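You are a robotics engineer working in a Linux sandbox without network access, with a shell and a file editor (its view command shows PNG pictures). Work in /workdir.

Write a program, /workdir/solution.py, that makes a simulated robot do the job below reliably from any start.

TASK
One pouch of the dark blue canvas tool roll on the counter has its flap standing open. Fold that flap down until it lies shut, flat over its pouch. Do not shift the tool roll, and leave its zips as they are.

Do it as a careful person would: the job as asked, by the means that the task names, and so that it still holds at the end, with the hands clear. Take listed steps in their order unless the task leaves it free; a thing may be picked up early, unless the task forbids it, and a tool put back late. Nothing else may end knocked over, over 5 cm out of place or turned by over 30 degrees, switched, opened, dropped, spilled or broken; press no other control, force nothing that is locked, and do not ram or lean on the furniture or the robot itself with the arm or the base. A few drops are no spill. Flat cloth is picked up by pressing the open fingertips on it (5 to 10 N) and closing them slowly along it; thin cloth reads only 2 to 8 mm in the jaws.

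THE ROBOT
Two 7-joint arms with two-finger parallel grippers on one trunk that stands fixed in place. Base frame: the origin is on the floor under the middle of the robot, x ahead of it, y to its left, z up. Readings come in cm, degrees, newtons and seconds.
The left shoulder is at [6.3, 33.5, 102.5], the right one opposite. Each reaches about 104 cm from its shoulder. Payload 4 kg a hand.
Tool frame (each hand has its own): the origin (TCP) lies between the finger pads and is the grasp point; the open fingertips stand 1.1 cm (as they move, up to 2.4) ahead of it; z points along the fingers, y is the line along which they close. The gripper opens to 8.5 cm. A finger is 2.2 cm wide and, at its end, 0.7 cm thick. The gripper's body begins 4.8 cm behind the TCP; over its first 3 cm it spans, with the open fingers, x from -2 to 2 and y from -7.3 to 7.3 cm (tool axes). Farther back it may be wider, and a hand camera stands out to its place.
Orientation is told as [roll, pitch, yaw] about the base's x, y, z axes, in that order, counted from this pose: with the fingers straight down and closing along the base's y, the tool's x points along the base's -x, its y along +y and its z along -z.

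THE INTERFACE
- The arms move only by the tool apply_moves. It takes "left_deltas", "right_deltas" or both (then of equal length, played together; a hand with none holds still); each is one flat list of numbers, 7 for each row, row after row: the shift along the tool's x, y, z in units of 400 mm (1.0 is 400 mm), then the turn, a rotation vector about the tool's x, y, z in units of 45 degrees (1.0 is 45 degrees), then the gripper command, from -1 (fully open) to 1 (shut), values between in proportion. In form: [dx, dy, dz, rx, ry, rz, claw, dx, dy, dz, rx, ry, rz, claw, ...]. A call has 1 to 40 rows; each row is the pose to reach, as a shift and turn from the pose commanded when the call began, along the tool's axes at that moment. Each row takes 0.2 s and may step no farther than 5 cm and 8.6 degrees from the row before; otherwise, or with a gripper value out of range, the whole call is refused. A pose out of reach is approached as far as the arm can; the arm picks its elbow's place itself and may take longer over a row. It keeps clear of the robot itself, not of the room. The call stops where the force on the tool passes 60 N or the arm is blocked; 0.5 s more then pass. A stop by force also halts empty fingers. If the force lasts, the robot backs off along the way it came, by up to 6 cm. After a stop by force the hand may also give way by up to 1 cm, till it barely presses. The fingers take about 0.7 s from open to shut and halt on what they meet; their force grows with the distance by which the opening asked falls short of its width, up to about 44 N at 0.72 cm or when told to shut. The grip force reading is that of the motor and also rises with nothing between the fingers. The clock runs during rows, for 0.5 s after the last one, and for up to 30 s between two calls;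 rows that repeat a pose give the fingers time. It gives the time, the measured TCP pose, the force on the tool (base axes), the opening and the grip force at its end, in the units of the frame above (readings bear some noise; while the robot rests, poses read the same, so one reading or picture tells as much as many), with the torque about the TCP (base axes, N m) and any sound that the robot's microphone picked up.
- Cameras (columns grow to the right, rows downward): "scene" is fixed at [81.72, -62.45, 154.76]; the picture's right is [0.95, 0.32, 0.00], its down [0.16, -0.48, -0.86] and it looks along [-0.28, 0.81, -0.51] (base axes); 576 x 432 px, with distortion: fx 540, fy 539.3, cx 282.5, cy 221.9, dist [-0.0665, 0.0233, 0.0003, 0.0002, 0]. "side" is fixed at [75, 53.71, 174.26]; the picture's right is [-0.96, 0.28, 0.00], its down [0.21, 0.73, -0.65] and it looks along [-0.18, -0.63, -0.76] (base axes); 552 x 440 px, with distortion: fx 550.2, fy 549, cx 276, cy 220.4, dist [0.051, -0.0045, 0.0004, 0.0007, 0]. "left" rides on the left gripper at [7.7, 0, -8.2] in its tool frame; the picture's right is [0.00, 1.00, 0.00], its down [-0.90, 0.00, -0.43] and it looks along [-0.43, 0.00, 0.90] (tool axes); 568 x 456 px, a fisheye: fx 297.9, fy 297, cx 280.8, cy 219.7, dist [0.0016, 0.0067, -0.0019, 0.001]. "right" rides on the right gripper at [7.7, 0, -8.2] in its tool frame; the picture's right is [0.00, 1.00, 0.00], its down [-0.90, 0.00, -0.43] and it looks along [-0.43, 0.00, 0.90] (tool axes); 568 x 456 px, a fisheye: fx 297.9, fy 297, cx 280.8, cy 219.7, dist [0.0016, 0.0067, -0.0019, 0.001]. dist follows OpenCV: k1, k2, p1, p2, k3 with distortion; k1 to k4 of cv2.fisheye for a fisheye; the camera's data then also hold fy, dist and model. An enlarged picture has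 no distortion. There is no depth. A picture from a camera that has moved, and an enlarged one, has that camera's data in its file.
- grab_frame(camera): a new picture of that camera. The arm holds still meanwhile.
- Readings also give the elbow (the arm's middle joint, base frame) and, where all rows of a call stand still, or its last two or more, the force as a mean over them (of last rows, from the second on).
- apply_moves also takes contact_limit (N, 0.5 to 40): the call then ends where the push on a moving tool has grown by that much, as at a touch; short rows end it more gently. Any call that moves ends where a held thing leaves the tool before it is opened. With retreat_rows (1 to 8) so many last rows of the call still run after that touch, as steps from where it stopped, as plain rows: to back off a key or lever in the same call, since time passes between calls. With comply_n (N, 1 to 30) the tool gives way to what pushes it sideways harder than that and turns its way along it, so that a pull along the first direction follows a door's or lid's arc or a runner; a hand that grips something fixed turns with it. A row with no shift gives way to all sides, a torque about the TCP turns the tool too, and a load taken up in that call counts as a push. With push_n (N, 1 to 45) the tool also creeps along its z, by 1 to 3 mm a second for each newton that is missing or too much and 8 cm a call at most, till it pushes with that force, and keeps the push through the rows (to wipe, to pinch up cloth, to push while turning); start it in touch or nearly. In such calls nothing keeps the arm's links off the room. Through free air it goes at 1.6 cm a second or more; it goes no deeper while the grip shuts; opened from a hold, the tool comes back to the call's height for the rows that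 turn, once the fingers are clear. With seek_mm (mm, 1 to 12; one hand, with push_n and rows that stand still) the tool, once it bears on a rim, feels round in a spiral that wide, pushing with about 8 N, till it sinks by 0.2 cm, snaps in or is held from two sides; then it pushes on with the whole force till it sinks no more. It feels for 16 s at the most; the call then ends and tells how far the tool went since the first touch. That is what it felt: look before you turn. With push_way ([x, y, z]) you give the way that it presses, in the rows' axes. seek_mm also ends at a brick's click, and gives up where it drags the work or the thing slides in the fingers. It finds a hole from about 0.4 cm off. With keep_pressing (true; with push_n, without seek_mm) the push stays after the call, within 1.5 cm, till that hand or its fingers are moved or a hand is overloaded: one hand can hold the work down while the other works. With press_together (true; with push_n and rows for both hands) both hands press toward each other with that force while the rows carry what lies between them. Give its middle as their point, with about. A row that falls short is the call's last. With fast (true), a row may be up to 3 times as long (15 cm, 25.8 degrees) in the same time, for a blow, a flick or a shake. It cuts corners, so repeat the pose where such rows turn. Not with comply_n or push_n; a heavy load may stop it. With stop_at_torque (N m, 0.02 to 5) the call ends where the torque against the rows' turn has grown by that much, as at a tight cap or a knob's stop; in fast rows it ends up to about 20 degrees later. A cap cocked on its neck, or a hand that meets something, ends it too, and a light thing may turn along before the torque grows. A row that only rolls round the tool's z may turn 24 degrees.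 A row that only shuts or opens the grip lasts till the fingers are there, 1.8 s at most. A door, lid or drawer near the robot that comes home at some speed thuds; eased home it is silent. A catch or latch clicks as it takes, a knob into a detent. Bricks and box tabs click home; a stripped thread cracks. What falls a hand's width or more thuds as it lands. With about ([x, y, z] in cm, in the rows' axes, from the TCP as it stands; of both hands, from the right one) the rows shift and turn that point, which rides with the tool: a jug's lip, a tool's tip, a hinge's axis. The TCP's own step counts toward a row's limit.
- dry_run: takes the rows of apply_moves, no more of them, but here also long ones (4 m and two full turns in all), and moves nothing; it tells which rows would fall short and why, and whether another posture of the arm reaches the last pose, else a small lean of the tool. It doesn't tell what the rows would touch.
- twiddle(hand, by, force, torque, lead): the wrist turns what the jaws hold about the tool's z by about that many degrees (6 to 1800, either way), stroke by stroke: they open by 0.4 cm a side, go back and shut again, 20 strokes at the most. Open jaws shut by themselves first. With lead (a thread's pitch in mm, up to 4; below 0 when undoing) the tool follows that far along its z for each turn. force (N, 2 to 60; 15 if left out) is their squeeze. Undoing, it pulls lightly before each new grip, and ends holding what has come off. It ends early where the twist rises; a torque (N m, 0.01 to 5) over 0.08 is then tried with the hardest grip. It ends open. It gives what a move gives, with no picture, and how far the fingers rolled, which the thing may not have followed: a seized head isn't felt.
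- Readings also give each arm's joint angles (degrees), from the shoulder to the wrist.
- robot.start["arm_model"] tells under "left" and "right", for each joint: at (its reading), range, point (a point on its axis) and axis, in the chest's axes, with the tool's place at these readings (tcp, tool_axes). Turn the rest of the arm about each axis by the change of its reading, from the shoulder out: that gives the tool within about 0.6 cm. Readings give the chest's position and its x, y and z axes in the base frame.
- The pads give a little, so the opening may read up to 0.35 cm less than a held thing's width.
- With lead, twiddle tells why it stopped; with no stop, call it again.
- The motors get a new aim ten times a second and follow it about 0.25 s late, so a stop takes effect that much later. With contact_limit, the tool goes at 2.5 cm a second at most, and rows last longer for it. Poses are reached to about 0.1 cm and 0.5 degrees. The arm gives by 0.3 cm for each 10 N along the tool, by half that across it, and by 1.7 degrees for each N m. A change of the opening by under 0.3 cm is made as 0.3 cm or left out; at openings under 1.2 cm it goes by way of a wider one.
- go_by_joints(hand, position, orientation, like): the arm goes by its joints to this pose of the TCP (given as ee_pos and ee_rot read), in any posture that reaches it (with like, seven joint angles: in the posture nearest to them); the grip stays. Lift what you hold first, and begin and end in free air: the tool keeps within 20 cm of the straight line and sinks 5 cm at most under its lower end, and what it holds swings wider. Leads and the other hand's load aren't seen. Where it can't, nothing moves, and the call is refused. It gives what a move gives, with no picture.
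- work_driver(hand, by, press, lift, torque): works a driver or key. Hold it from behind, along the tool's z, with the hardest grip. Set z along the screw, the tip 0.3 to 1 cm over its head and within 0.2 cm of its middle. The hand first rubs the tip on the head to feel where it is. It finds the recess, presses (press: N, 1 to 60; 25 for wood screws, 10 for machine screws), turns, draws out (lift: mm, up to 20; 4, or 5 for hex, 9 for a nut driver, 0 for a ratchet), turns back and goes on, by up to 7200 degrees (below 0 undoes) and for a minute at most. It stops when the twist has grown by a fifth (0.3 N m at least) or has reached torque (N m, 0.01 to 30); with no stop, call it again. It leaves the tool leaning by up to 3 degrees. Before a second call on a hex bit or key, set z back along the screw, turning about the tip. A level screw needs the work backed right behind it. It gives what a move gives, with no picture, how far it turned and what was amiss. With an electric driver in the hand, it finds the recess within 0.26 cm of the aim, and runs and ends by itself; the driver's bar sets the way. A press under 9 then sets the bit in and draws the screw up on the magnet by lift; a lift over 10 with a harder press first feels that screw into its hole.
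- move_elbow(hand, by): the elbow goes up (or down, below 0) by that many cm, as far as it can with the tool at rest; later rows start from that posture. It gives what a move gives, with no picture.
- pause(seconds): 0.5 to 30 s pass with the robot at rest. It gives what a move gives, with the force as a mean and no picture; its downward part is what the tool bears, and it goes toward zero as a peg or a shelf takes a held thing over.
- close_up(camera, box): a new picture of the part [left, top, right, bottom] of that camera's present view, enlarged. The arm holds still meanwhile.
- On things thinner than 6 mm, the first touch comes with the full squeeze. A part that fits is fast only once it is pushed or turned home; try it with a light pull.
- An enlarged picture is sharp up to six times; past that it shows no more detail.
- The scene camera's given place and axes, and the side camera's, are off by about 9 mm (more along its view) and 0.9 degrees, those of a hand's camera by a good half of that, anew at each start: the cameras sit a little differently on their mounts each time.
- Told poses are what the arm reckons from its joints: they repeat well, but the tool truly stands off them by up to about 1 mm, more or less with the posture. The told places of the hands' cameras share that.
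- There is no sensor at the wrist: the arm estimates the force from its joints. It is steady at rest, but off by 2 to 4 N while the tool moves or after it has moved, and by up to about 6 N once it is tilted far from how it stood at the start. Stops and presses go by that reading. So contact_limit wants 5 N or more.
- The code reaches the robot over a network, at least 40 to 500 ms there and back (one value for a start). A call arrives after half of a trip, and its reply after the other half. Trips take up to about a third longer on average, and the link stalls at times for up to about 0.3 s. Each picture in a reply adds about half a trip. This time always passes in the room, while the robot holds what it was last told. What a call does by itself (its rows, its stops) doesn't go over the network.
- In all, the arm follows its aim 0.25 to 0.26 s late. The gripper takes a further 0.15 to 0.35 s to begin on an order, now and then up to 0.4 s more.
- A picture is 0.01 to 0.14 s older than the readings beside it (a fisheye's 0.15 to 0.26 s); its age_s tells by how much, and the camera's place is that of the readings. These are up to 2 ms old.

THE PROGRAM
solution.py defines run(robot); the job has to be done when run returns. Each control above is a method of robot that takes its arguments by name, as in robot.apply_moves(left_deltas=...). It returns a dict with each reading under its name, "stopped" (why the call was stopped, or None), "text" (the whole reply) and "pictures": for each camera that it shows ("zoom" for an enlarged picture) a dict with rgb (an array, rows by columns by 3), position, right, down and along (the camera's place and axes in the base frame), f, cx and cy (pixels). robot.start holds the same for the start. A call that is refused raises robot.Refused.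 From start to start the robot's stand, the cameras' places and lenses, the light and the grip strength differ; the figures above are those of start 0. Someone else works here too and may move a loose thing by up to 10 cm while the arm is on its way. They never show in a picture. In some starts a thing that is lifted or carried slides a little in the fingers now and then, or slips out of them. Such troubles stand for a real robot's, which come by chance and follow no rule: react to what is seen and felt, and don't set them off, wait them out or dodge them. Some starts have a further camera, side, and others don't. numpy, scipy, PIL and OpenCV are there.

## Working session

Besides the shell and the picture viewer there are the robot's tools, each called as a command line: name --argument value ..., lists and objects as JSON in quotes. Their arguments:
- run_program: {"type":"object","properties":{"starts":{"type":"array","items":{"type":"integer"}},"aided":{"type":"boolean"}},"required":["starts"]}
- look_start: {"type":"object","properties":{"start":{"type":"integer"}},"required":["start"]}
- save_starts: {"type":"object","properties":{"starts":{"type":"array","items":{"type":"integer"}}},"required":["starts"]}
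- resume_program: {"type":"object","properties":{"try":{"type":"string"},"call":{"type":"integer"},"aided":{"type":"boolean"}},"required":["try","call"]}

Start 0 reads:
clock: 0.0
left_ee_pos: [34.38, 15.14, 120.95]
left_ee_rot: [-0.1, 0.0, 0.0]
left_contact_force: [0.0, 0.0, 0.0]
left_wrist_torque: [0.0, 0.0, 0.0]
left_width: 8.52
left_finger_force: 0.0
left_joint angles: [28.5, 4.2, -3.7, 72.1, 0.2, 103.7, 147.8]
left_elbow: [8.91, 31.99, 144.39]
right_ee_pos: [34.99, -13.86, 116.69]
right_ee_rot: [0.0, 0.0, -0.1]
right_contact_force: [0.0, 0.0, 0.0]
right_wrist_torque: [0.0, 0.0, 0.0]
right_width: 8.52
right_finger_force: 0.0
right_joint angles: [33.4, 4.7, 0.2, 79.4, 0.0, 95.9, 146.7]
right_elbow: [9.2, -31.5, 144.41]
chest position: [-0.01, 0.0, 102.49]
chest axes: [[1.0, 0.0, 0.0], [0.0, 1.0, 0.0], [0.0, 0.0, 1.0]]
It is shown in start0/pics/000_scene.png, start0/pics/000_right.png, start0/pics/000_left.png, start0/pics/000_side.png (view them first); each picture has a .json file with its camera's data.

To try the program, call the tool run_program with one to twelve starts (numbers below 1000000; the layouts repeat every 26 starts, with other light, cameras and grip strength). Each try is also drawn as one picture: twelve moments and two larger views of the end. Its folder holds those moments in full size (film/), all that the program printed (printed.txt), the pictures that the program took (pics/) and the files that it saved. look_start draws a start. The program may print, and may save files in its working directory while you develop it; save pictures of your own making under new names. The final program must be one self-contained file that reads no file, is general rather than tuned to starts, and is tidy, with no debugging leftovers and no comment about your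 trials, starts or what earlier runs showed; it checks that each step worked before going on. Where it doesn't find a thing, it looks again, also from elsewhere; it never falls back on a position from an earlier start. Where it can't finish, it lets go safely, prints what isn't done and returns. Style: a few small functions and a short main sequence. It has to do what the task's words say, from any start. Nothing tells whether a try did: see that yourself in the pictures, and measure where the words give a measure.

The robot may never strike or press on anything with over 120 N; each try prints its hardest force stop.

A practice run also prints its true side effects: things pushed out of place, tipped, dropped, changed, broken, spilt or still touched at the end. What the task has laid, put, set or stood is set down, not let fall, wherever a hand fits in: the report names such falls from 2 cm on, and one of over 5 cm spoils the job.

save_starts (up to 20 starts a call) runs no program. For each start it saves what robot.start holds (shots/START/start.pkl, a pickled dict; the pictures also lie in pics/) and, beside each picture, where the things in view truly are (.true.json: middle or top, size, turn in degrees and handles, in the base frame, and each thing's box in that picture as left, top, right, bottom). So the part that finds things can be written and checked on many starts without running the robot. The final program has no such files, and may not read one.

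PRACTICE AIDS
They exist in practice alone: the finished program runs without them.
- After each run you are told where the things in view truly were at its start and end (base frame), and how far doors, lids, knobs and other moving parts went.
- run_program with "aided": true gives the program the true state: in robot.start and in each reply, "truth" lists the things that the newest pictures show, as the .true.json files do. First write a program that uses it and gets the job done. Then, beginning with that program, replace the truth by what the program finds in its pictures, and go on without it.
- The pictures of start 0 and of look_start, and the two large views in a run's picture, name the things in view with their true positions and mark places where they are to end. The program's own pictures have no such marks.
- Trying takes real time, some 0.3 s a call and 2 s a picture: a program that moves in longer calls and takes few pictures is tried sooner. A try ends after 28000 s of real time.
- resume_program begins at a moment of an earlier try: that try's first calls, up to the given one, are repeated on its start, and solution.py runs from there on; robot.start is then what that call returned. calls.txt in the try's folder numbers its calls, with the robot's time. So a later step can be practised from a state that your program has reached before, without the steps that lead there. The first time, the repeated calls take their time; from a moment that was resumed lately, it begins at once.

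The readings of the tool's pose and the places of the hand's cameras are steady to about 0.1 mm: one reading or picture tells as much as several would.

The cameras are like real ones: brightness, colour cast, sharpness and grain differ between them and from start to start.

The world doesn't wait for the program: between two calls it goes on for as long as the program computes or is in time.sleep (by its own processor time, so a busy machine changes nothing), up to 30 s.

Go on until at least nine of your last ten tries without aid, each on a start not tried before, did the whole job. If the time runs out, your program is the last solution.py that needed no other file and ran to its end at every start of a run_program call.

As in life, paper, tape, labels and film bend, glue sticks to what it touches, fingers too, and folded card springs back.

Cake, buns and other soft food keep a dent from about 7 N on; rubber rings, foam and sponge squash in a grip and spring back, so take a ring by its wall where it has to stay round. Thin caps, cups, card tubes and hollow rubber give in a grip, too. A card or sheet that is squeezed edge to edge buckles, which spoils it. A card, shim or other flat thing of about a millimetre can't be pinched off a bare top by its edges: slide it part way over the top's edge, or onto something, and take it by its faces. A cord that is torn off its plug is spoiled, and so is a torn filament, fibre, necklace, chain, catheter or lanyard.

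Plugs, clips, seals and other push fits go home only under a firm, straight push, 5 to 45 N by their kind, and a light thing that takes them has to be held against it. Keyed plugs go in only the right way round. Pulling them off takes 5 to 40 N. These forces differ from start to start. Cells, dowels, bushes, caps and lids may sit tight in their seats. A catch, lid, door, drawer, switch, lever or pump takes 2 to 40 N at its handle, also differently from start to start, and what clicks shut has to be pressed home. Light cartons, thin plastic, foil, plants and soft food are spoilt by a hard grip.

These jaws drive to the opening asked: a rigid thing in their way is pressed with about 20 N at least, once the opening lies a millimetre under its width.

```bash
cd /workdir; ls -laR . | head -50; cat start0/pics/*.json; nproc; python3 -c "import cv2, scipy, numpy; print(cv2.__version__, scipy.__version__, numpy.__version__)"; pip list 2>/dev/null
```

```text
.:
total 16
drwxr-xr-x  4 agent agent 4096 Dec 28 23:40 .
drwxr-xr-x 22 root  root  4096 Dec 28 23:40 ..
drwxr-xr-x  2 agent agent 4096 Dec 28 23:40 pics
drwxr-xr-x  3 agent agent 4096 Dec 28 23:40 start0

./pics:
total 8
drwxr-xr-x 2 agent agent 4096 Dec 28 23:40 .
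drwxr-xr-x 4 agent agent 4096 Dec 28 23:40 ..

./start0:
total 12
drwxr-xr-x 3 agent agent 4096 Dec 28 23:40 .
drwxr-xr-x 4 agent agent 4096 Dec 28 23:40 ..
drwxr-xr-x 2 agent agent 4096 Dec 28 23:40 pics

./start0/pics:
total 1560
drwxr-xr-x 2 agent agent   4096 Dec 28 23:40 .
drwxr-xr-x 3 agent agent   4096 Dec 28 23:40 ..
-rw-r--r-- 1 agent agent    268 Jan  1  1970 000_left.json
-rw-r--r-- 1 agent agent 388722 Jan  1  1970 000_left.png
-rw-r--r-- 1 agent agent    267 Jan  1  1970 000_right.json
-rw-r--r-- 1 agent agent 425989 Jan  1  1970 000_right.png
-rw-r--r-- 1 agent agent    274 Jan  1  1970 000_scene.json
-rw-r--r-- 1 agent agent 367980 Jan  1  1970 000_scene.png
-rw-r--r-- 1 agent agent    272 Jan  1  1970 000_side.json
-rw-r--r-- 1 agent agent 382097 Jan  1  1970 000_side.png
{"position": [26.73, 15.11, 129.12], "right": [-0.0013, 1.0, -0.0024], "down": [0.9033, 0.0021, 0.429], "along": [0.429, -0.0016, -0.9033], "f": 297.9, "cx": 280.8, "cy": 219.7, "fy": 297.0, "dist": [0.0016, 0.0067, -0.0019, 0.001], "model": "fisheye", "age_s": 0.165}{"position": [27.31, -13.86, 124.86], "right": [0.0005, 1.0, -0.0009], "down": [0.9029, -0.0, 0.4299], "along": [0.4299, -0.001, -0.9029], "f": 297.9, "cx": 280.8, "cy": 219.7, "fy": 297.0, "dist": [0.0016, 0.0067, -0.0019, 0.001], "model": "fisheye", "age_s": 0.222}{"position": [81.72, -62.45, 154.76], "right": [0.9467, 0.3221, 0.0], "down": [0.1641, -0.4824, -0.8604], "along": [-0.2771, 0.8146, -0.5096], "f": 540.0, "cx": 282.5, "cy": 221.9, "fy": 539.3, "dist": [-0.0665, 0.0233, 0.0003, 0.0002, 0], "model": "radial", "age_s": 0.025}{"position": [75.0, 53.71, 174.26], "right": [-0.9594, 0.2821, 0.0], "down": [0.2136, 0.7265, -0.6531], "along": [-0.1842, -0.6266, -0.7573], "f": 550.2, "cx": 276.0, "cy": 220.4, "fy": 549.0,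 "dist": [0.051, -0.0045, 0.0004, 0.0007, 0], "model": "radial", "age_s": 0.023}2
4.12.0 1.16.1 2.3.5
```

View /workdir/start0/pics/000_scene.png

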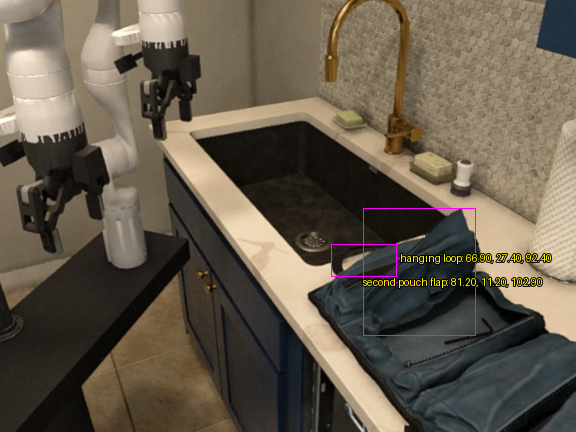

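View /workdir/start0/pics/000_right.png

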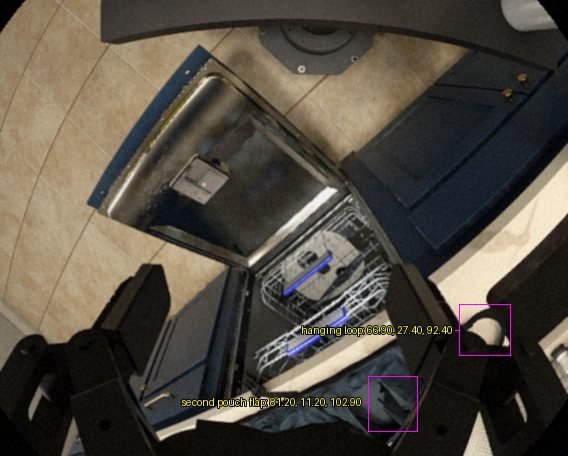

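View /workdir/start0/pics/000_left.png

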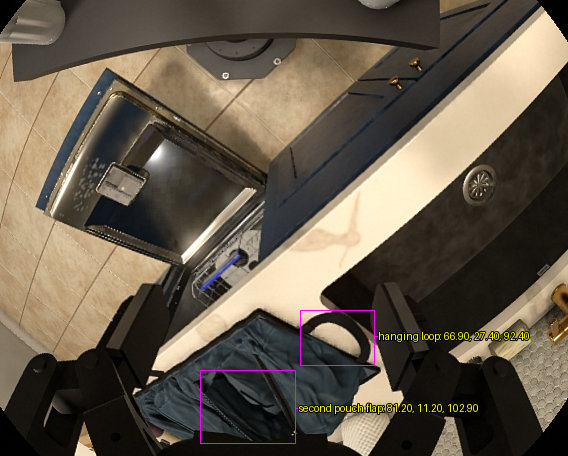

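View /workdir/start0/pics/000_side.png

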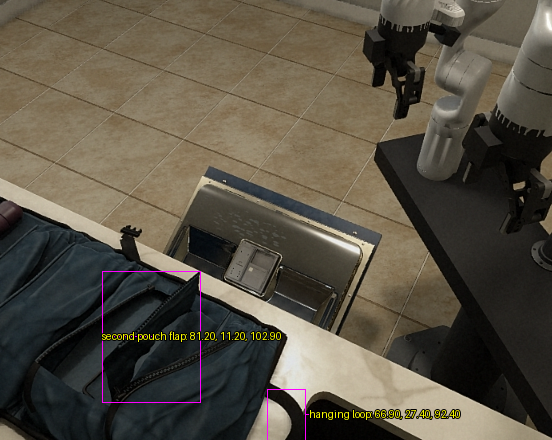

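save_starts --starts '[0,1,2,3,4,5,6,7,8,9,10,11,12]'

```text
shots/0: start.pkl, pics/000_scene.true.json, pics/000_right.true.json, pics/000_left.true.json, pics/000_side.true.json
shots/1: start.pkl, pics/000_scene.true.json, pics/000_right.true.json, pics/000_left.true.json, pics/000_side.true.json
shots/2: start.pkl, pics/000_scene.true.json, pics/000_right.true.json, pics/000_left.true.json, pics/000_side.true.json
shots/3: start.pkl, pics/000_scene.true.json, pics/000_right.true.json, pics/000_left.true.json, pics/000_side.true.json
shots/4: start.pkl, pics/000_scene.true.json, pics/000_right.true.json, pics/000_left.true.json, pics/000_side.true.json
shots/5: start.pkl, pics/000_scene.true.json, pics/000_right.true.json, pics/000_left.true.json, pics/000_side.true.json
shots/6: start.pkl, pics/000_scene.true.json, pics/000_right.true.json, pics/000_left.true.json, pics/000_side.true.json
shots/7: start.pkl, pics/000_scene.true.json, pics/000_right.true.json, pics/000_left.true.json, pics/000_side.true.json
shots/8: start.pkl, pics/000_scene.true.json, pics/000_right.true.json, pics/000_left.true.json, pics/000_side.true.json
shots/9: start.pkl, pics/000_scene.true.json, pics/000_right.true.json, pics/000_left.true.json, pics/000_side.true.json
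shots/10: start.pkl, pics/000_scene.true.json, pics/000_right.true.json, pics/000_left.true.json, pics/000_side.true.json
shots/11: start.pkl, pics/000_scene.true.json, pics/000_right.true.json, pics/000_left.true.json, pics/000_side.true.json
shots/12: start.pkl, pics/000_scene.true.json, pics/000_right.true.json, pics/000_left.true.json, pics/000_side.true.json
```

look_start --start 1

```text
clock: 0.0
left_ee_pos: [34.7, 14.58, 116.75]
left_ee_rot: [0.0, -0.1, 0.1]
left_contact_force: [0.0, 0.0, 0.0]
left_wrist_torque: [0.0, 0.0, 0.0]
left_width: 8.52
left_finger_force: 0.0
left_joint angles: [27.0, 4.0, -6.0, 80.1, 0.4, 95.8, 146.9]
left_elbow: [8.81, 32.21, 144.51]
right_ee_pos: [35.53, -12.43, 116.68]
right_ee_rot: [0.0, 0.0, 0.1]
right_contact_force: [0.0, 0.0, 0.0]
right_wrist_torque: [0.0, 0.0, 0.0]
right_width: 8.52
right_finger_force: 0.1
right_joint angles: [33.5, 6.5, -1.4, 77.4, 0.2, 96.2, 145.2]
right_elbow: [10.3, -30.8, 144.3]
chest position: [-0.01, 0.01, 102.46]
chest axes: [[1.0, 0.0004, 0.0], [-0.0004, 1.0, 0.0], [0.0, 0.0, 1.0]]
pictures: runs/002_start1/pics/000_scene.png, runs/002_start1/pics/000_right.png, runs/002_start1/pics/000_left.png, runs/002_start1/pics/000_side.png
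```

```bash
cd /workdir; ls shots/0 shots/0/pics; for c in scene left; do cat shots/0/pics/000_$c.true.json; echo; done; for i in 1 2 3 4 5 6 7 8 9 10 11 12; do cat shots/$i/pics/000_scene.true.json; echo; done; python3 -c "
import pickle
d=pickle.load(open('shots/0/start.pkl','rb'))
for k,v in d.items():
    if k!='pictures': print(k, repr(v)[:2500])
print({k:{a:(b if a!='rgb' else b.shape) for a,b in v.items()} for k,v in d['pictures'].items()})
"
```

```text
shots/0:
pics
start.pkl

shots/0/pics:
000_left.json
000_left.png
000_left.true.json
000_right.json
000_right.png
000_right.true.json
000_scene.json
000_scene.png
000_scene.true.json
000_side.json
000_side.png
000_side.true.json
{"time_s": 0.0, "things": [{"name": "second pouch flap", "centre": [81.2, 11.2, 102.9], "handles": [[78.2, 10.2, 106.4]], "moves": "turns", "axis": [-0.65, -0.73, -0.22], "pivot": [74.1, 3.7, 94.4], "now": 94.2, "shut_open": [0.0, 110.0], "box": [363, 208, 475, 335]}, {"name": "hanging loop", "centre": [66.9, 27.4, 92.4], "corners": [[74.8, 32.5, 93.0], [72.4, 32.8, 92.9], [61.8, 24.9, 91.6], [64.8, 19.2, 91.9]], "top_z": 93.7, "own_corners": [[62.2, 26.3, 91.7], [64.8, 19.2, 91.9], [74.4, 30.4, 92.6], [69.8, 32.3, 92.3]], "lies_open": 1.0, "box": [331, 244, 396, 276]}]}
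{"time_s": 0.0, "things": [{"name": "second pouch flap", "centre": [81.2, 11.2, 102.9], "handles": [[78.2, 10.2, 106.4]], "moves": "turns", "axis": [-0.65, -0.73, -0.22], "pivot": [74.1, 3.7, 94.4], "now": 94.2, "shut_open": [0.0, 110.0], "box": [200, 370, 295, 443]}, {"name": "hanging loop", "centre": [66.9, 27.4, 92.4], "corners": [[74.8, 32.5, 93.0], [72.4, 32.8, 92.9], [61.8, 24.9, 91.6], [64.8, 19.2, 91.9]], "top_z": 93.7, "own_corners": [[62.2, 26.3, 91.7], [64.8, 19.2, 91.9], [74.4, 30.4, 92.6], [69.8, 32.3, 92.3]], "lies_open": 1.0, "box": [300, 310, 374, 365]}]}
{"time_s": 0.0, "things": [{"name": "second pouch flap", "centre": [84.7, 7.7, 102.9], "handles": [[81.8, 6.7, 106.4]], "moves": "turns", "axis": [-0.65, -0.73, -0.22], "pivot": [77.6, 0.2, 94.4], "now": 94.2, "shut_open": [0.0, 110.0], "box": [359, 223, 453, 352]}, {"name": "hanging loop", "centre": [70.4, 23.9, 92.4], "corners": [[78.3, 29.0, 93.0], [75.9, 29.3, 92.9], [65.3, 21.4, 91.6], [68.4, 15.7, 91.9]], "top_z": 93.7, "own_corners": [[65.7, 22.8, 91.7], [68.4, 15.7, 91.9], [77.9, 26.9, 92.6], [73.3, 28.8, 92.3]], "lies_open": 1.0, "box": [308, 256, 372, 297]}]}
{"time_s": 0.0, "things": [{"name": "second pouch flap", "centre": [88.3, 11.2, 102.9], "handles": [[85.3, 10.2, 106.4]], "moves": "turns", "axis": [-0.65, -0.73, -0.22], "pivot": [81.2, 3.7, 94.4], "now": 94.2, "shut_open": [0.0, 110.0], "box": [329, 259, 481, 338]}, {"name": "hanging loop", "centre": [74.0, 27.4, 92.4], "corners": [[81.9, 32.5, 93.0], [79.5, 32.8, 92.9], [68.9, 24.9, 91.6], [71.9, 19.2, 91.9]], "top_z": 93.7, "own_corners": [[69.3, 26.3, 91.7], [71.9, 19.2, 91.9], [81.5, 30.4, 92.6], [76.9, 32.3, 92.3]], "lies_open": 1.0, "box": [374, 239, 465, 262]}]}
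{"time_s": 0.0, "things": [{"name": "second pouch flap", "centre": [81.2, 11.3, 102.9], "handles": [[78.2, 10.2, 106.4]], "moves": "turns", "axis": [-0.65, -0.73, -0.22], "pivot": [74.1, 3.7, 94.4], "now": 94.2, "shut_open": [0.0, 110.0], "box": [338, 243, 503, 331]}, {"name": "hanging loop", "centre": [66.9, 27.4, 92.4], "corners": [[74.8, 32.6, 93.0], [72.4, 32.8, 92.9], [61.8, 24.9, 91.6], [64.8, 19.2, 91.9]], "top_z": 93.7, "own_corners": [[62.2, 26.4, 91.7], [64.8, 19.2, 91.9], [74.4, 30.4, 92.6], [69.8, 32.4, 92.3]], "lies_open": 1.0, "box": [403, 244, 454, 254]}, {"name": "first pouch flap", "centre": [75.5, 19.3, 100.2], "handles": [[76.3, 16.4, 100.5]], "moves": "turns", "axis": [-0.75, -0.62, -0.21], "pivot": [64.9, 13.2, 96.2], "now": 0.0, "shut_open": [0.0, 110.0], "box": [369, 252, 514, 297]}]}
{"time_s": 0.0, "things": [{"name": "second pouch flap", "centre": [84.7, 7.7, 102.9], "handles": [[81.8, 6.6, 106.4]], "moves": "turns", "axis": [-0.65, -0.73, -0.22], "pivot": [77.6, 0.1, 94.4], "now": 94.2, "shut_open": [0.0, 110.0], "box": [311, 283, 449, 344]}]}
{"time_s": 0.0, "things": [{"name": "second pouch flap", "centre": [88.3, 11.2, 102.9], "handles": [[85.3, 10.2, 106.4]], "moves": "turns", "axis": [-0.65, -0.73, -0.22], "pivot": [81.2, 3.7, 94.4], "now": 94.2, "shut_open": [0.0, 110.0], "box": [340, 219, 496, 326]}, {"name": "hanging loop", "centre": [74.0, 27.4, 92.4], "corners": [[81.9, 32.5, 93.0], [79.5, 32.8, 92.9], [68.9, 24.9, 91.6], [71.9, 19.2, 91.9]], "top_z": 93.7, "own_corners": [[69.3, 26.3, 91.7], [71.9, 19.2, 91.9], [81.5, 30.4, 92.6], [76.9, 32.3, 92.3]], "lies_open": 1.0, "box": [371, 234, 429, 248]}, {"name": "first pouch flap", "centre": [82.6, 19.3, 100.2], "handles": [[83.4, 16.4, 100.5]], "moves": "turns", "axis": [-0.75, -0.62, -0.21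], "pivot": [72.0, 13.2, 96.2], "now": 0.0, "shut_open": [0.0, 110.0], "box": [351, 241, 500, 267]}]}
{"time_s": 0.0, "things": [{"name": "second pouch flap", "centre": [81.2, 11.2, 102.9], "handles": [[78.2, 10.2, 106.4]], "moves": "turns", "axis": [-0.65, -0.73, -0.22], "pivot": [74.1, 3.7, 94.4], "now": 94.2, "shut_open": [0.0, 110.0], "box": [362, 208, 487, 322]}, {"name": "hanging loop", "centre": [66.9, 27.4, 92.4], "corners": [[74.8, 32.5, 93.0], [72.4, 32.8, 92.9], [61.8, 24.9, 91.6], [64.8, 19.2, 91.9]], "top_z": 93.7, "own_corners": [[62.2, 26.3, 91.7], [64.8, 19.2, 91.9], [74.4, 30.4, 92.6], [69.8, 32.3, 92.3]], "lies_open": 1.0, "box": [349, 213, 427, 249]}, {"name": "first pouch flap", "centre": [75.6, 19.3, 100.2], "handles": [[76.3, 16.4, 100.5]], "moves": "turns", "axis": [-0.75, -0.62, -0.21], "pivot": [64.9, 13.2, 96.2], "now": 0.0, "shut_open": [0.0, 110.0], "box": [347, 219, 455, 266]}]}
{"time_s": 0.0, "things": [{"name": "second pouch flap", "centre": [84.7, 7.7, 102.9], "handles": [[81.8, 6.6, 106.4]], "moves": "turns", "axis": [-0.65, -0.73, -0.22], "pivot": [77.6, 0.1, 94.4], "now": 94.2, "shut_open": [0.0, 110.0], "box": [357, 195, 444, 318]}]}
{"time_s": 0.0, "things": [{"name": "second pouch flap", "centre": [88.3, 11.2, 102.9], "handles": [[85.3, 10.2, 106.4]], "moves": "turns", "axis": [-0.65, -0.73, -0.22], "pivot": [81.2, 3.7, 94.4], "now": 94.2, "shut_open": [0.0, 110.0], "box": [369, 200, 450, 319]}]}
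{"time_s": 0.0, "things": [{"name": "second pouch flap", "centre": [81.2, 11.3, 102.9], "handles": [[78.2, 10.2, 106.4]], "moves": "turns", "axis": [-0.65, -0.73, -0.22], "pivot": [74.1, 3.7, 94.4], "now": 94.2, "shut_open": [0.0, 110.0], "box": [330, 211, 414, 302]}, {"name": "hanging loop", "centre": [66.9, 27.4, 92.4], "corners": [[74.8, 32.6, 93.0], [72.4, 32.8, 92.9], [61.8, 24.9, 91.6], [64.8, 19.2, 91.9]], "top_z": 93.7, "own_corners": [[62.2, 26.4, 91.7], [64.8, 19.2, 91.9], [74.4, 30.4, 92.6], [69.8, 32.4, 92.3]], "lies_open": 1.0, "box": [313, 235, 364, 259]}, {"name": "first pouch flap", "centre": [75.5, 19.3, 100.2], "handles": [[76.3, 16.4, 100.5]], "moves": "turns", "axis": [-0.75, -0.62, -0.21], "pivot": [64.9, 13.2, 96.2], "now": 0.0, "shut_open": [0.0, 110.0], "box": [314, 234, 374, 267]}]}
{"time_s": 0.0, "things": [{"name": "second pouch flap", "centre": [84.7, 7.7, 102.9], "handles": [[81.8, 6.6, 106.4]], "moves": "turns", "axis": [-0.65, -0.73, -0.22], "pivot": [77.6, 0.1, 94.4], "now": 94.2, "shut_open": [0.0, 110.0], "box": [299, 267, 445, 341]}]}
{"time_s": 0.0, "things": [{"name": "second pouch flap", "centre": [88.3, 11.3, 102.9], "handles": [[85.3, 10.2, 106.4]], "moves": "turns", "axis": [-0.65, -0.73, -0.22], "pivot": [81.2, 3.7, 94.4], "now": 94.2, "shut_open": [0.0, 110.0], "box": [345, 253, 497, 340]}, {"name": "hanging loop", "centre": [74.0, 27.5, 92.4], "corners": [[81.9, 32.6, 93.0], [79.4, 32.8, 92.9], [68.9, 24.9, 91.6], [71.9, 19.2, 91.9]], "top_z": 93.7, "own_corners": [[69.2, 26.4, 91.7], [71.9, 19.2, 91.9], [81.4, 30.4, 92.6], [76.9, 32.4, 92.3]], "lies_open": 1.0, "box": [382, 243, 467, 261]}]}
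{"time_s": 0.0, "things": [{"name": "second pouch flap", "centre": [81.2, 11.2, 102.9], "handles": [[78.2, 10.2, 106.4]], "moves": "turns", "axis": [-0.65, -0.73, -0.22], "pivot": [74.1, 3.7, 94.4], "now": 94.2, "shut_open": [0.0, 110.0], "box": [339, 236, 499, 322]}, {"name": "hanging loop", "centre": [66.9, 27.4, 92.4], "corners": [[74.8, 32.5, 93.0], [72.4, 32.8, 92.9], [61.8, 24.9, 91.6], [64.8, 19.2, 91.9]], "top_z": 93.7, "own_corners": [[62.2, 26.3, 91.7], [64.8, 19.2, 91.9], [74.4, 30.4, 92.6], [69.8, 32.3, 92.3]], "lies_open": 1.0, "box": [391, 231, 459, 245]}, {"name": "first pouch flap", "centre": [75.6, 19.3, 100.2], "handles": [[76.3, 16.4, 100.5]], "moves": "turns", "axis": [-0.75, -0.62, -0.21], "pivot": [64.9, 13.2, 96.2], "now": 0.0, "shut_open": [0.0, 110.0], "box": [364, 243, 509, 285]}]}
stopped None
text 'clock: 0.0\nleft_ee_pos: [34.38, 15.14, 120.95]\nleft_ee_rot: [-0.1, 0.0, 0.0]\nleft_contact_force: [0.0, 0.0, 0.0]\nleft_wrist_torque: [0.0, 0.0, 0.0]\nleft_width: 8.52\nleft_finger_force: 0.0\nleft_joint angles: [28.5, 4.2, -3.7, 72.1, 0.2, 103.7, 147.8]\nleft_elbow: [8.91, 31.99, 144.39]\nright_ee_pos: [34.99, -13.86, 116.69]\nright_ee_rot: [0.0, 0.0, -0.1]\nright_contact_force: [0.0, 0.0, 0.0]\nright_wrist_torque: [0.0, 0.0, 0.0]\nright_width: 8.52\nright_finger_force: 0.0\nright_joint angles: [33.4, 4.7, 0.2, 79.4, 0.0, 95.9, 146.7]\nright_elbow: [9.2, -31.5, 144.41]\nchest position: [-0.01, 0.0, 102.49]\nchest axes: [[1.0, 0.0, 0.0], [0.0, 1.0, 0.0], [0.0, 0.0, 1.0]]'
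clock 0.0
left_ee_pos [34.38, 15.14, 120.95]
left_ee_rot [-0.1, 0.0, 0.0]
left_contact_force [0.0, 0.0, 0.0]
left_wrist_torque [0.0, 0.0, 0.0]
left_width 8.52
left_finger_force 0.0
left_joint angles [28.5, 4.2, -3.7, 72.1, 0.2, 103.7, 147.8]
left_elbow [8.91, 31.99, 144.39]
right_ee_pos [34.99, -13.86, 116.69]
right_ee_rot [0.0, 0.0, -0.1]
right_contact_force [0.0, 0.0, 0.0]
right_wrist_torque [0.0, 0.0, 0.0]
right_width 8.52
right_finger_force 0.0
right_joint angles [33.4, 4.7, 0.2, 79.4, 0.0, 95.9, 146.7]
right_elbow [9.2, -31.5, 144.41]
chest position [-0.01, 0.0, 102.49]
chest axes [[1.0, 0.0, 0.0], [0.0, 1.0, 0.0], [0.0, 0.0, 1.0]]
arm_model {'left': {'at': [28.55, 4.19, -3.7, 72.11, 0.17, 103.69, 147.76], 'range': [[-175.0, 175.0], [-126.0, 126.0], [-175.0, 175.0], [2.0, 145.0], [-175.0, 175.0], [-117.0, 117.0], [-175.0, 175.0]], 'point': [[6.0, 33.0, -12.84], [6.26, 33.47, 0.0], [7.91, 33.3, 20.98], [8.92, 32.02, 41.97], [25.72, 20.7, 46.91], [34.42, 15.21, 49.42], [34.4, 15.16, 32.67]], 'axis': [[0.0, 0.0, -1.0], [0.4779, 0.8784, 0.0], [0.0642, -0.0349, 0.9973], [0.5335, 0.8458, -0.0047], [0.8223, -0.5173, 0.237], [0.5329, 0.8462, -0.0019], [-0.0007, -0.0018, -1.0]], 'slides': [False, False, False, False, False, False, False], 'tcp': [34.39, 15.14, 18.47], 'tool_axes': [[-1.0, -0.0008, 0.0007], [-0.0008, 1.0, -0.0018], [-0.0007, -0.0018, -1.0]]}, 'right': {'at': [33.43, 4.71, 0.23, 79.37, -0.02, 95.92, 146.72], 'range': [[-175.0, 175.0], [-126.0, 126.0], [-175.0, 175.0], [2.0, 145.0], [-175.0, 175.0], [-117.0, 117.0], [-175.0, 175.0]], 'point': [[6.0, -33.0, -12.84], [6.3, -33.45, 0.0], [8.09, -33.03, 20.97], [9.18, -31.54, 41.93], [26.18, -19.66, 44.08], [34.99, -13.87, 45.18], [34.98, -13.86, 28.43]], 'axis': [[0.0, 0.0, 1.0], [-0.551, 0.8345, 0.0], [-0.0685, -0.0452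, -0.9966], [-0.5476, 0.8367, -0.0003], [-0.8322, -0.5447, -0.1032], [-0.5476, 0.8367, 0.0], [-0.0001, -0.0001, 1.0]], 'slides': [False, False, False, False, False, False, False], 'tcp': [34.98, -13.85, 14.23], 'tool_axes': [[-1.0, 0.0014, -0.0001], [0.0014, 1.0, 0.0001], [0.0001, 0.0001, -1.0]]}}
{'scene': {'position': array([ 81.72, -62.45, 154.76]), 'right': array([0.9467, 0.3221, 0.    ]), 'down': array([ 0.1641, -0.4824, -0.8604]), 'along': array([-0.2771,  0.8146, -0.5096]), 'f': 540.0, 'cx': 282.5, 'cy': 221.9, 'fy': 539.3, 'dist': array([-0.0665,  0.0233,  0.0003,  0.0002,  0.    ]), 'model': 'radial', 'age_s': 0.025, 'rgb': (432, 576, 3)}, 'right': {'position': array([ 27.31, -13.86, 124.86]), 'right': array([ 5.e-04,  1.e+00, -9.e-04]), 'down': array([ 0.9029, -0.    ,  0.4299]), 'along': array([ 0.4299, -0.001 , -0.9029]), 'f': 297.9, 'cx': 280.8, 'cy': 219.7, 'fy': 297.0, 'dist': array([ 0.0016,  0.0067, -0.0019,  0.001 ]), 'model': 'fisheye', 'age_s': 0.222, 'rgb': (456, 568, 3)}, 'left': {'position': array([ 26.73,  15.11, 129.12]), 'right': array([-0.0013,  1.    , -0.0024]), 'down': array([0.9033, 0.0021, 0.429 ]), 'along': array([ 0.429 , -0.0016, -0.9033]), 'f': 297.9, 'cx': 280.8, 'cy': 219.7, 'fy': 297.0, 'dist': array([ 0.0016,  0.0067, -0.0019,  0.001 ]), 'model': 'fisheye', 'age_s': 0.165, 'rgb': (456, 568, 3)}, 'side': {'position': array([ 75.  ,  53.71, 174.26]), 'right': array([-0.9594,  0.2821,  0.    ]), 'down': array([ 0.2136,  0.7265, -0.6531]), 'along': array([-0.1842, -0.6266, -0.7573]), 'f': 550.2, 'cx': 276.0, 'cy': 220.4, 'fy': 549.0, 'dist': array([ 0.051 , -0.0045,  0.0004,  0.0007,  0.    ]), 'model': 'radial', 'age_s': 0.023, 'rgb': (440, 552, 3)}}
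```

```bash
cd /workdir; mkdir -p v; cat > mont.py <<'E'
import sys, numpy as np
from PIL import Image, ImageDraw
def mont(files, out, cols=3, size=None, labels=None):
    ims=[f if isinstance(f,Image.Image) else Image.fromarray(f) if isinstance(f,np.ndarray) else Image.open(f).convert('RGB') for f in files]
    w,h=size or (max(i.width for i in ims),max(i.height for i in ims))
    rows=(len(ims)+cols-1)//cols
    M=Image.new('RGB',(w*cols,h*rows))
    for k,i in enumerate(ims):
        if size:
            s=min(w/i.width,h/i.height); i=i.resize((int(i.width*s),int(i.height*s)),Image.LANCZOS)
        i=i.copy()
        l=labels[k] if labels else (files[k] if isinstance(files[k],str) else str(k))
        ImageDraw.Draw(i).text((3,3),str(l)[-50:],fill=(255,255,0))
        M.paste(i,((k%cols)*w,(k//cols)*h))
    M.save(out)
if __name__=='__main__':
    mont(sys.argv[3:],sys.argv[1],int(sys.argv[2]))
E
python3 -c "
from mont import *
mont([f'shots/{i}/pics/000_scene.png' for i in range(1,13)],'v/a.png',4,(480,360))
mont([f'shots/{i}/pics/000_side.png' for i in range(1,13)],'v/b.png',4,(480,380))
"
```

```text
(no output)
```

View /workdir/v/a.png

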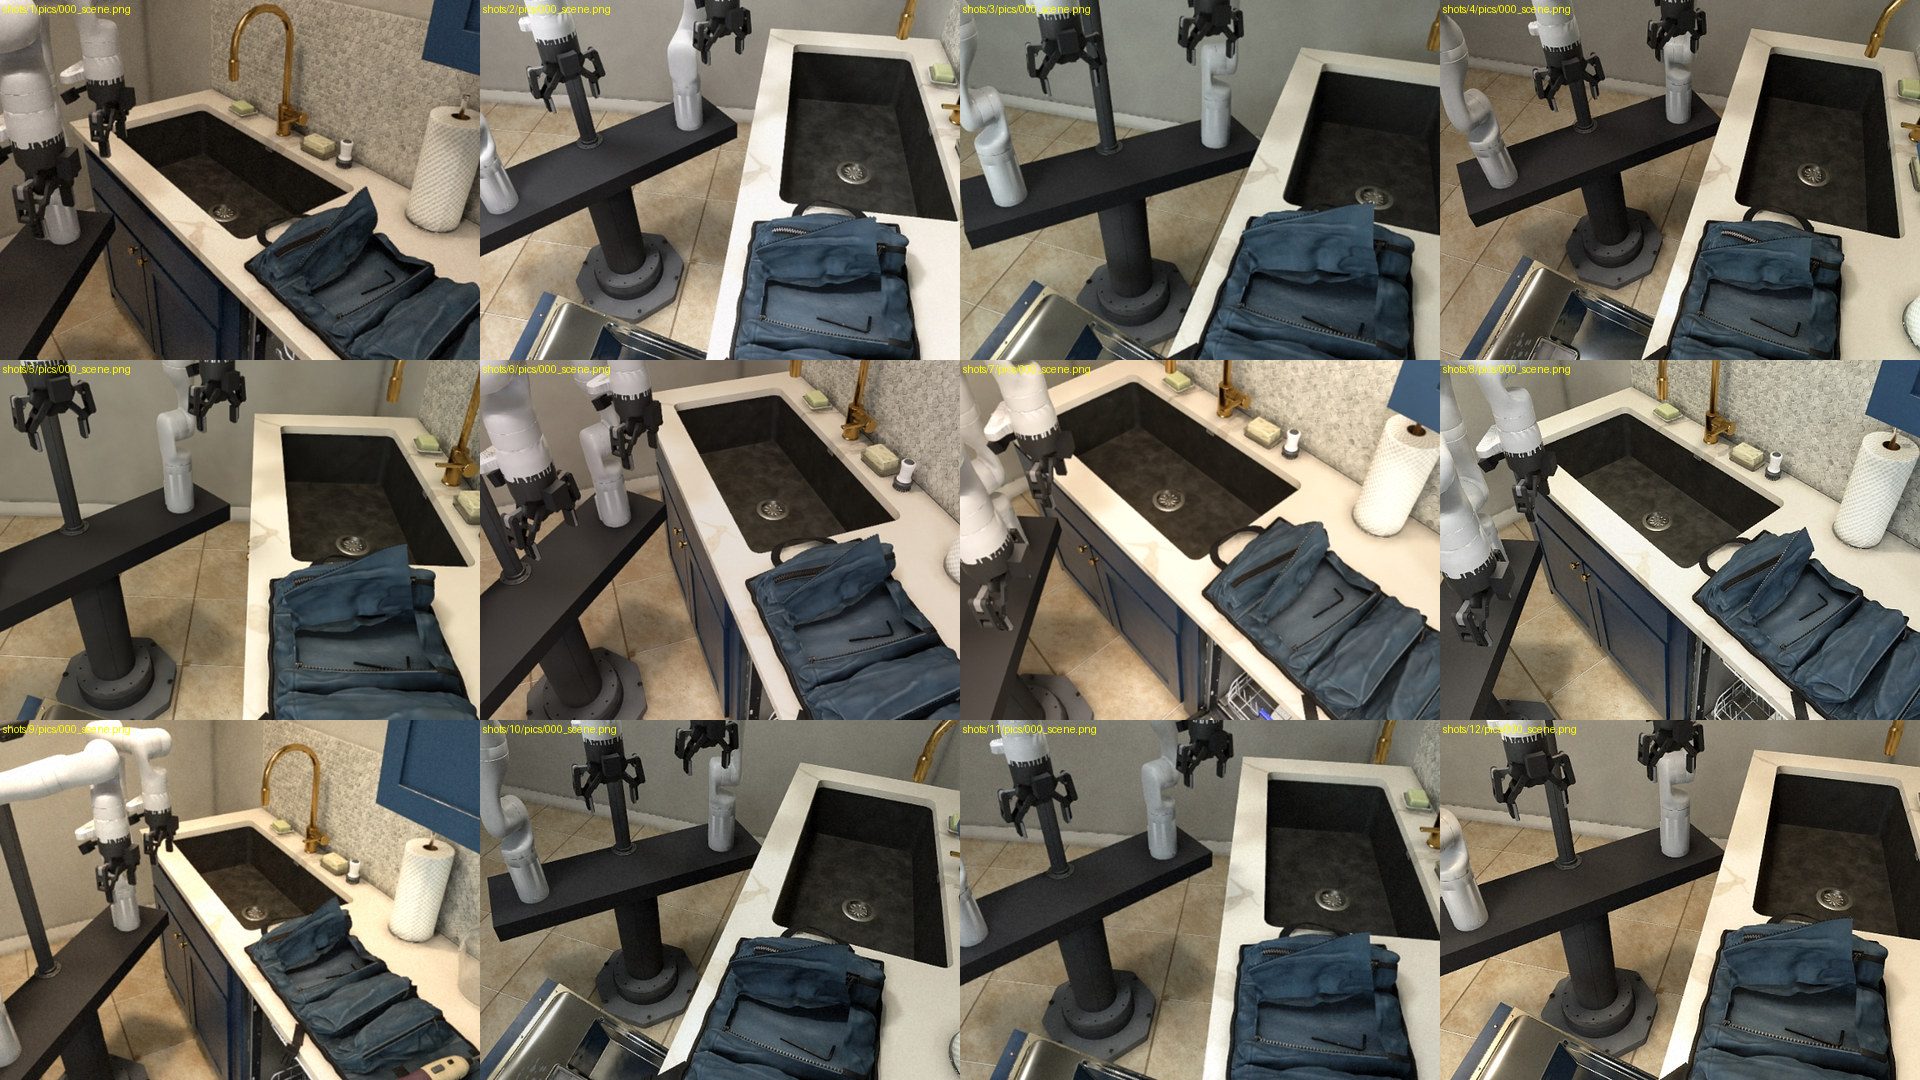

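save_starts --starts '[13,14,15,16,17,18,19,20,21,22,23,24,25]'

```text
shots/13: start.pkl, pics/000_scene.true.json, pics/000_right.true.json, pics/000_left.true.json, pics/000_side.true.json
shots/14: start.pkl, pics/000_scene.true.json, pics/000_right.true.json, pics/000_left.true.json, pics/000_side.true.json
shots/15: start.pkl, pics/000_scene.true.json, pics/000_right.true.json, pics/000_left.true.json, pics/000_side.true.json
shots/16: start.pkl, pics/000_scene.true.json, pics/000_right.true.json, pics/000_left.true.json, pics/000_side.true.json
shots/17: start.pkl, pics/000_scene.true.json, pics/000_right.true.json, pics/000_left.true.json, pics/000_side.true.json
shots/18: start.pkl, pics/000_scene.true.json, pics/000_right.true.json, pics/000_left.true.json, pics/000_side.true.json
shots/19: start.pkl, pics/000_scene.true.json, pics/000_right.true.json, pics/000_left.true.json, pics/000_side.true.json
shots/20: start.pkl, pics/000_scene.true.json, pics/000_right.true.json, pics/000_left.true.json, pics/000_side.true.json
shots/21: start.pkl, pics/000_scene.true.json, pics/000_right.true.json, pics/000_left.true.json, pics/000_side.true.json
shots/22: start.pkl, pics/000_scene.true.json, pics/000_right.true.json, pics/000_left.true.json, pics/000_side.true.json
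shots/23: start.pkl, pics/000_scene.true.json, pics/000_right.true.json, pics/000_left.true.json, pics/000_side.true.json
shots/24: start.pkl, pics/000_scene.true.json, pics/000_right.true.json, pics/000_left.true.json, pics/000_side.true.json
shots/25: start.pkl, pics/000_scene.true.json, pics/000_right.true.json, pics/000_left.true.json, pics/000_side.true.json
```

```bash
cd /workdir; python3 -c "
import json,pickle,os
for i in range(26):
    d=pickle.load(open(f'shots/{i}/start.pkl','rb'))
    t=None
    for c in d['pictures']:
        for th in json.load(open(f'shots/{i}/pics/000_{c}.true.json'))['things']:
            if th.get('now',0)>5: t=th
    print(i,list(d['pictures']),t['name'],t['centre'],t['axis'],t['pivot'],t['now'],d['left_ee_pos'],d['right_ee_pos'],d['chest position'],d['pictures']['scene']['position'], d['pictures']['left']['f'], d['pictures']['left']['model'],d['pictures']['left']['rgb'].shape)
from mont import *
mont([f'shots/{i}/pics/000_scene.png' for i in range(13,25)],'v/a.png',4,(480,360))
fs=[f'shots/{i}/pics/000_side.png' for i in range(1,26)]
mont([f for f in fs if os.path.exists(f)][:12],'v/b.png',4,(480,380))
"
```

```text
0 ['scene', 'right', 'left', 'side'] second pouch flap [81.2, 11.2, 102.9] [-0.65, -0.73, -0.22] [74.1, 3.7, 94.4] 94.2 [34.38, 15.14, 120.95] [34.99, -13.86, 116.69] [-0.01, 0.0, 102.49] [ 81.72 -62.45 154.76] 297.9 fisheye (456, 568, 3)
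1 ['scene', 'right', 'left', 'side'] second pouch flap [84.7, 7.7, 102.9] [-0.65, -0.73, -0.22] [77.6, 0.2, 94.4] 94.2 [34.7, 14.58, 116.75] [35.53, -12.43, 116.68] [-0.01, 0.01, 102.46] [ 72.72 -66.64 158.26] 297.9 fisheye (456, 568, 3)
2 ['scene', 'right', 'left', 'side'] second pouch flap [88.3, 11.2, 102.9] [-0.65, -0.73, -0.22] [81.2, 3.7, 94.4] 94.2 [38.97, 24.32, 116.73] [35.95, -11.11, 116.7] [-0.01, -0.02, 102.47] [115.02 -30.54 165.73] 297.9 fisheye (456, 568, 3)
3 ['scene', 'right', 'left', 'side'] second pouch flap [81.2, 11.3, 102.9] [-0.65, -0.73, -0.22] [74.1, 3.7, 94.4] 94.2 [34.02, 16.07, 116.74] [34.57, -14.9, 116.71] [0.01, -0.0, 102.48] [117.89 -27.95 154.95] 297.9 fisheye (456, 568, 3)
4 ['scene', 'right', 'left', 'side'] second pouch flap [84.7, 7.7, 102.9] [-0.65, -0.73, -0.22] [77.6, 0.1, 94.4] 94.2 [33.55, 17.08, 119.06] [36.12, -10.4, 116.68] [-0.01, 0.01, 102.48] [110.89 -25.51 169.67] 297.9 fisheye (456, 568, 3)
5 ['scene', 'right', 'left', 'side'] second pouch flap [88.3, 11.2, 102.9] [-0.65, -0.73, -0.22] [81.2, 3.7, 94.4] 94.2 [40.98, 20.84, 116.72] [35.42, -12.88, 120.85] [-0.01, -0.0, 102.49] [116.31 -42.76 154.75] 297.9 fisheye (456, 568, 3)
6 ['scene', 'right', 'left', 'side'] second pouch flap [81.2, 11.2, 102.9] [-0.65, -0.73, -0.22] [74.1, 3.7, 94.4] 94.2 [34.61, 14.78, 116.71] [35.33, -13.01, 116.67] [0.0, -0.01, 102.47] [ 86.96 -48.99 167.65] 297.9 fisheye (456, 568, 3)
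7 ['scene', 'right', 'left', 'side'] second pouch flap [84.7, 7.7, 102.9] [-0.65, -0.73, -0.22] [77.6, 0.1, 94.4] 94.2 [35.12, 13.29, 119.65] [35.37, -12.71, 120.23] [0.01, -0.01, 102.48] [ 65.35 -48.29 179.73] 297.9 fisheye (456, 568, 3)
8 ['scene', 'right', 'left', 'side'] second pouch flap [88.3, 11.2, 102.9] [-0.65, -0.73, -0.22] [81.2, 3.7, 94.4] 94.2 [34.19, 15.65, 116.63] [35.12, -13.52, 116.7] [-0.0, -0.01, 102.47] [ 67.39 -53.77 176.5 ] 297.9 fisheye (456, 568, 3)
9 ['scene', 'right', 'left', 'side'] second pouch flap [81.2, 11.3, 102.9] [-0.65, -0.73, -0.22] [74.1, 3.7, 94.4] 94.2 [34.33, 15.38, 116.71] [36.52, -8.81, 119.29] [-0.01, -0.01, 102.49] [ 94.7  -85.6  174.36] 297.9 fisheye (456, 568, 3)
10 ['scene', 'right', 'left', 'side'] second pouch flap [84.7, 7.7, 102.9] [-0.65, -0.73, -0.22] [77.6, 0.1, 94.4] 94.2 [35.29, 13.12, 120.09] [36.33, -9.84, 116.73] [-0.0, -0.0, 102.46] [117.24 -25.97 162.5 ] 297.9 fisheye (456, 568, 3)
11 ['scene', 'right', 'left', 'side'] second pouch flap [88.3, 11.3, 102.9] [-0.65, -0.73, -0.22] [81.2, 3.7, 94.4] 94.2 [38.92, 24.52, 116.72] [35.21, -13.29, 116.68] [0.01, -0.01, 102.46] [114.42 -36.34 162.84] 297.9 fisheye (456, 568, 3)
12 ['scene', 'right', 'left', 'side'] second pouch flap [81.2, 11.2, 102.9] [-0.65, -0.73, -0.22] [74.1, 3.7, 94.4] 94.2 [34.59, 14.94, 116.69] [34.78, -14.31, 116.72] [0.01, 0.01, 102.48] [113.22 -31.64 158.95] 297.9 fisheye (456, 568, 3)
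13 ['scene', 'right', 'left', 'side'] second pouch flap [84.7, 7.7, 102.9] [-0.65, -0.73, -0.22] [77.6, 0.2, 94.4] 94.2 [34.01, 16.05, 116.71] [34.27, -15.59, 116.67] [0.0, 0.01, 102.48] [ 68.67 -67.76 160.92] 297.9 fisheye (456, 568, 3)
14 ['scene', 'right', 'left', 'side'] second pouch flap [88.3, 11.2, 102.9] [-0.65, -0.73, -0.22] [81.2, 3.7, 94.4] 94.2 [39.11, 24.13, 116.7] [36.01, -10.9, 116.74] [-0.01, -0.0, 102.49] [ 84.6   58.03 174.35] 297.9 fisheye (456, 568, 3)
15 ['scene', 'right', 'left', 'side'] second pouch flap [84.7, 7.7, 102.9] [-0.65, -0.73, -0.22] [77.6, 0.1, 94.4] 94.2 [41.31, 20.23, 116.74] [36.21, -10.04, 116.66] [-0.02, -0.02, 102.48] [ 87.62 -61.85 155.57] 297.9 fisheye (456, 568, 3)
16 ['scene', 'right', 'left', 'side'] second pouch flap [88.3, 11.2, 102.9] [-0.65, -0.73, -0.22] [81.2, 3.7, 94.4] 94.2 [33.27, 17.59, 122.0] [34.91, -14.05, 120.62] [-0.02, -0.0, 102.47] [109.03 -31.6  172.22] 297.9 fisheye (456, 568, 3)
17 ['scene', 'right', 'left', 'side'] second pouch flap [84.7, 7.7, 102.9] [-0.65, -0.73, -0.22] [77.6, 0.2, 94.4] 94.2 [34.98, 13.88, 119.64] [36.28, -10.0, 116.71] [-0.01, -0.01, 102.49] [ 88.44  41.32 178.54] 297.9 fisheye (456, 568, 3)
18 ['scene', 'right', 'left', 'side'] second pouch flap [88.3, 11.2, 102.9] [-0.65, -0.73, -0.22] [81.2, 3.7, 94.4] 94.2 [34.33, 15.42, 116.72] [36.06, -10.63, 116.71] [-0.01, 0.01, 102.48] [ 87.99  54.51 174.19] 297.9 fisheye (456, 568, 3)
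19 ['scene', 'right', 'left', 'side'] second pouch flap [88.3, 11.2, 102.9] [-0.65, -0.73, -0.22] [81.2, 3.7, 94.4] 94.2 [33.27, 17.57, 119.17] [36.31, -10.09, 116.66] [0.01, 0.0, 102.46] [ 78.26  58.8  175.66] 297.9 fisheye (456, 568, 3)
20 ['scene', 'right', 'left', 'side'] second pouch flap [88.3, 11.2, 102.9] [-0.65, -0.73, -0.22] [81.2, 3.7, 94.4] 94.2 [33.06, 18.03, 119.48] [36.21, -10.27, 116.72] [0.01, -0.0, 102.48] [ 70.27 -62.31 163.95] 297.9 fisheye (456, 568, 3)
21 ['scene', 'right', 'left', 'side'] second pouch flap [88.3, 11.2, 102.9] [-0.65, -0.73, -0.22] [81.2, 3.7, 94.4] 94.2 [34.59, 14.75, 121.58] [35.09, -13.58, 116.68] [-0.0, -0.0, 102.48] [109.07 -26.54 174.9 ] 297.9 fisheye (456, 568, 3)
22 ['scene', 'right', 'left', 'side'] second pouch flap [88.3, 11.2, 102.9] [-0.65, -0.73, -0.22] [81.2, 3.7, 94.4] 94.2 [41.3, 20.24, 116.74] [35.95, -11.07, 116.72] [0.0, -0.01, 102.48] [ 72.09 -52.1  175.44] 297.9 fisheye (456, 568, 3)
23 ['scene', 'right', 'left', 'side'] second pouch flap [88.3, 11.3, 102.9] [-0.65, -0.73, -0.22] [81.2, 3.7, 94.4] 94.2 [33.94, 16.26, 116.7] [35.45, -12.67, 116.74] [-0.01, -0.01, 102.48] [ 62.82 -64.7  164.24] 297.9 fisheye (456, 568, 3)
24 ['scene', 'right', 'left', 'side'] second pouch flap [88.3, 11.3, 102.9] [-0.65, -0.73, -0.22] [81.2, 3.7, 94.4] 94.2 [33.0, 18.1, 120.14] [34.5, -15.0, 116.73] [-0.02, -0.0, 102.48] [117.91 -24.88 167.19] 297.9 fisheye (456, 568, 3)
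25 ['scene', 'right', 'left', 'side'] second pouch flap [88.3, 11.3, 102.9] [-0.65, -0.73, -0.22] [81.2, 3.7, 94.4] 94.2 [41.39, 20.02, 116.7] [36.47, -9.31, 119.79] [-0.01, 0.01, 102.48] [ 78.51 -90.8  182.16] 297.9 fisheye (456, 568, 3)
```

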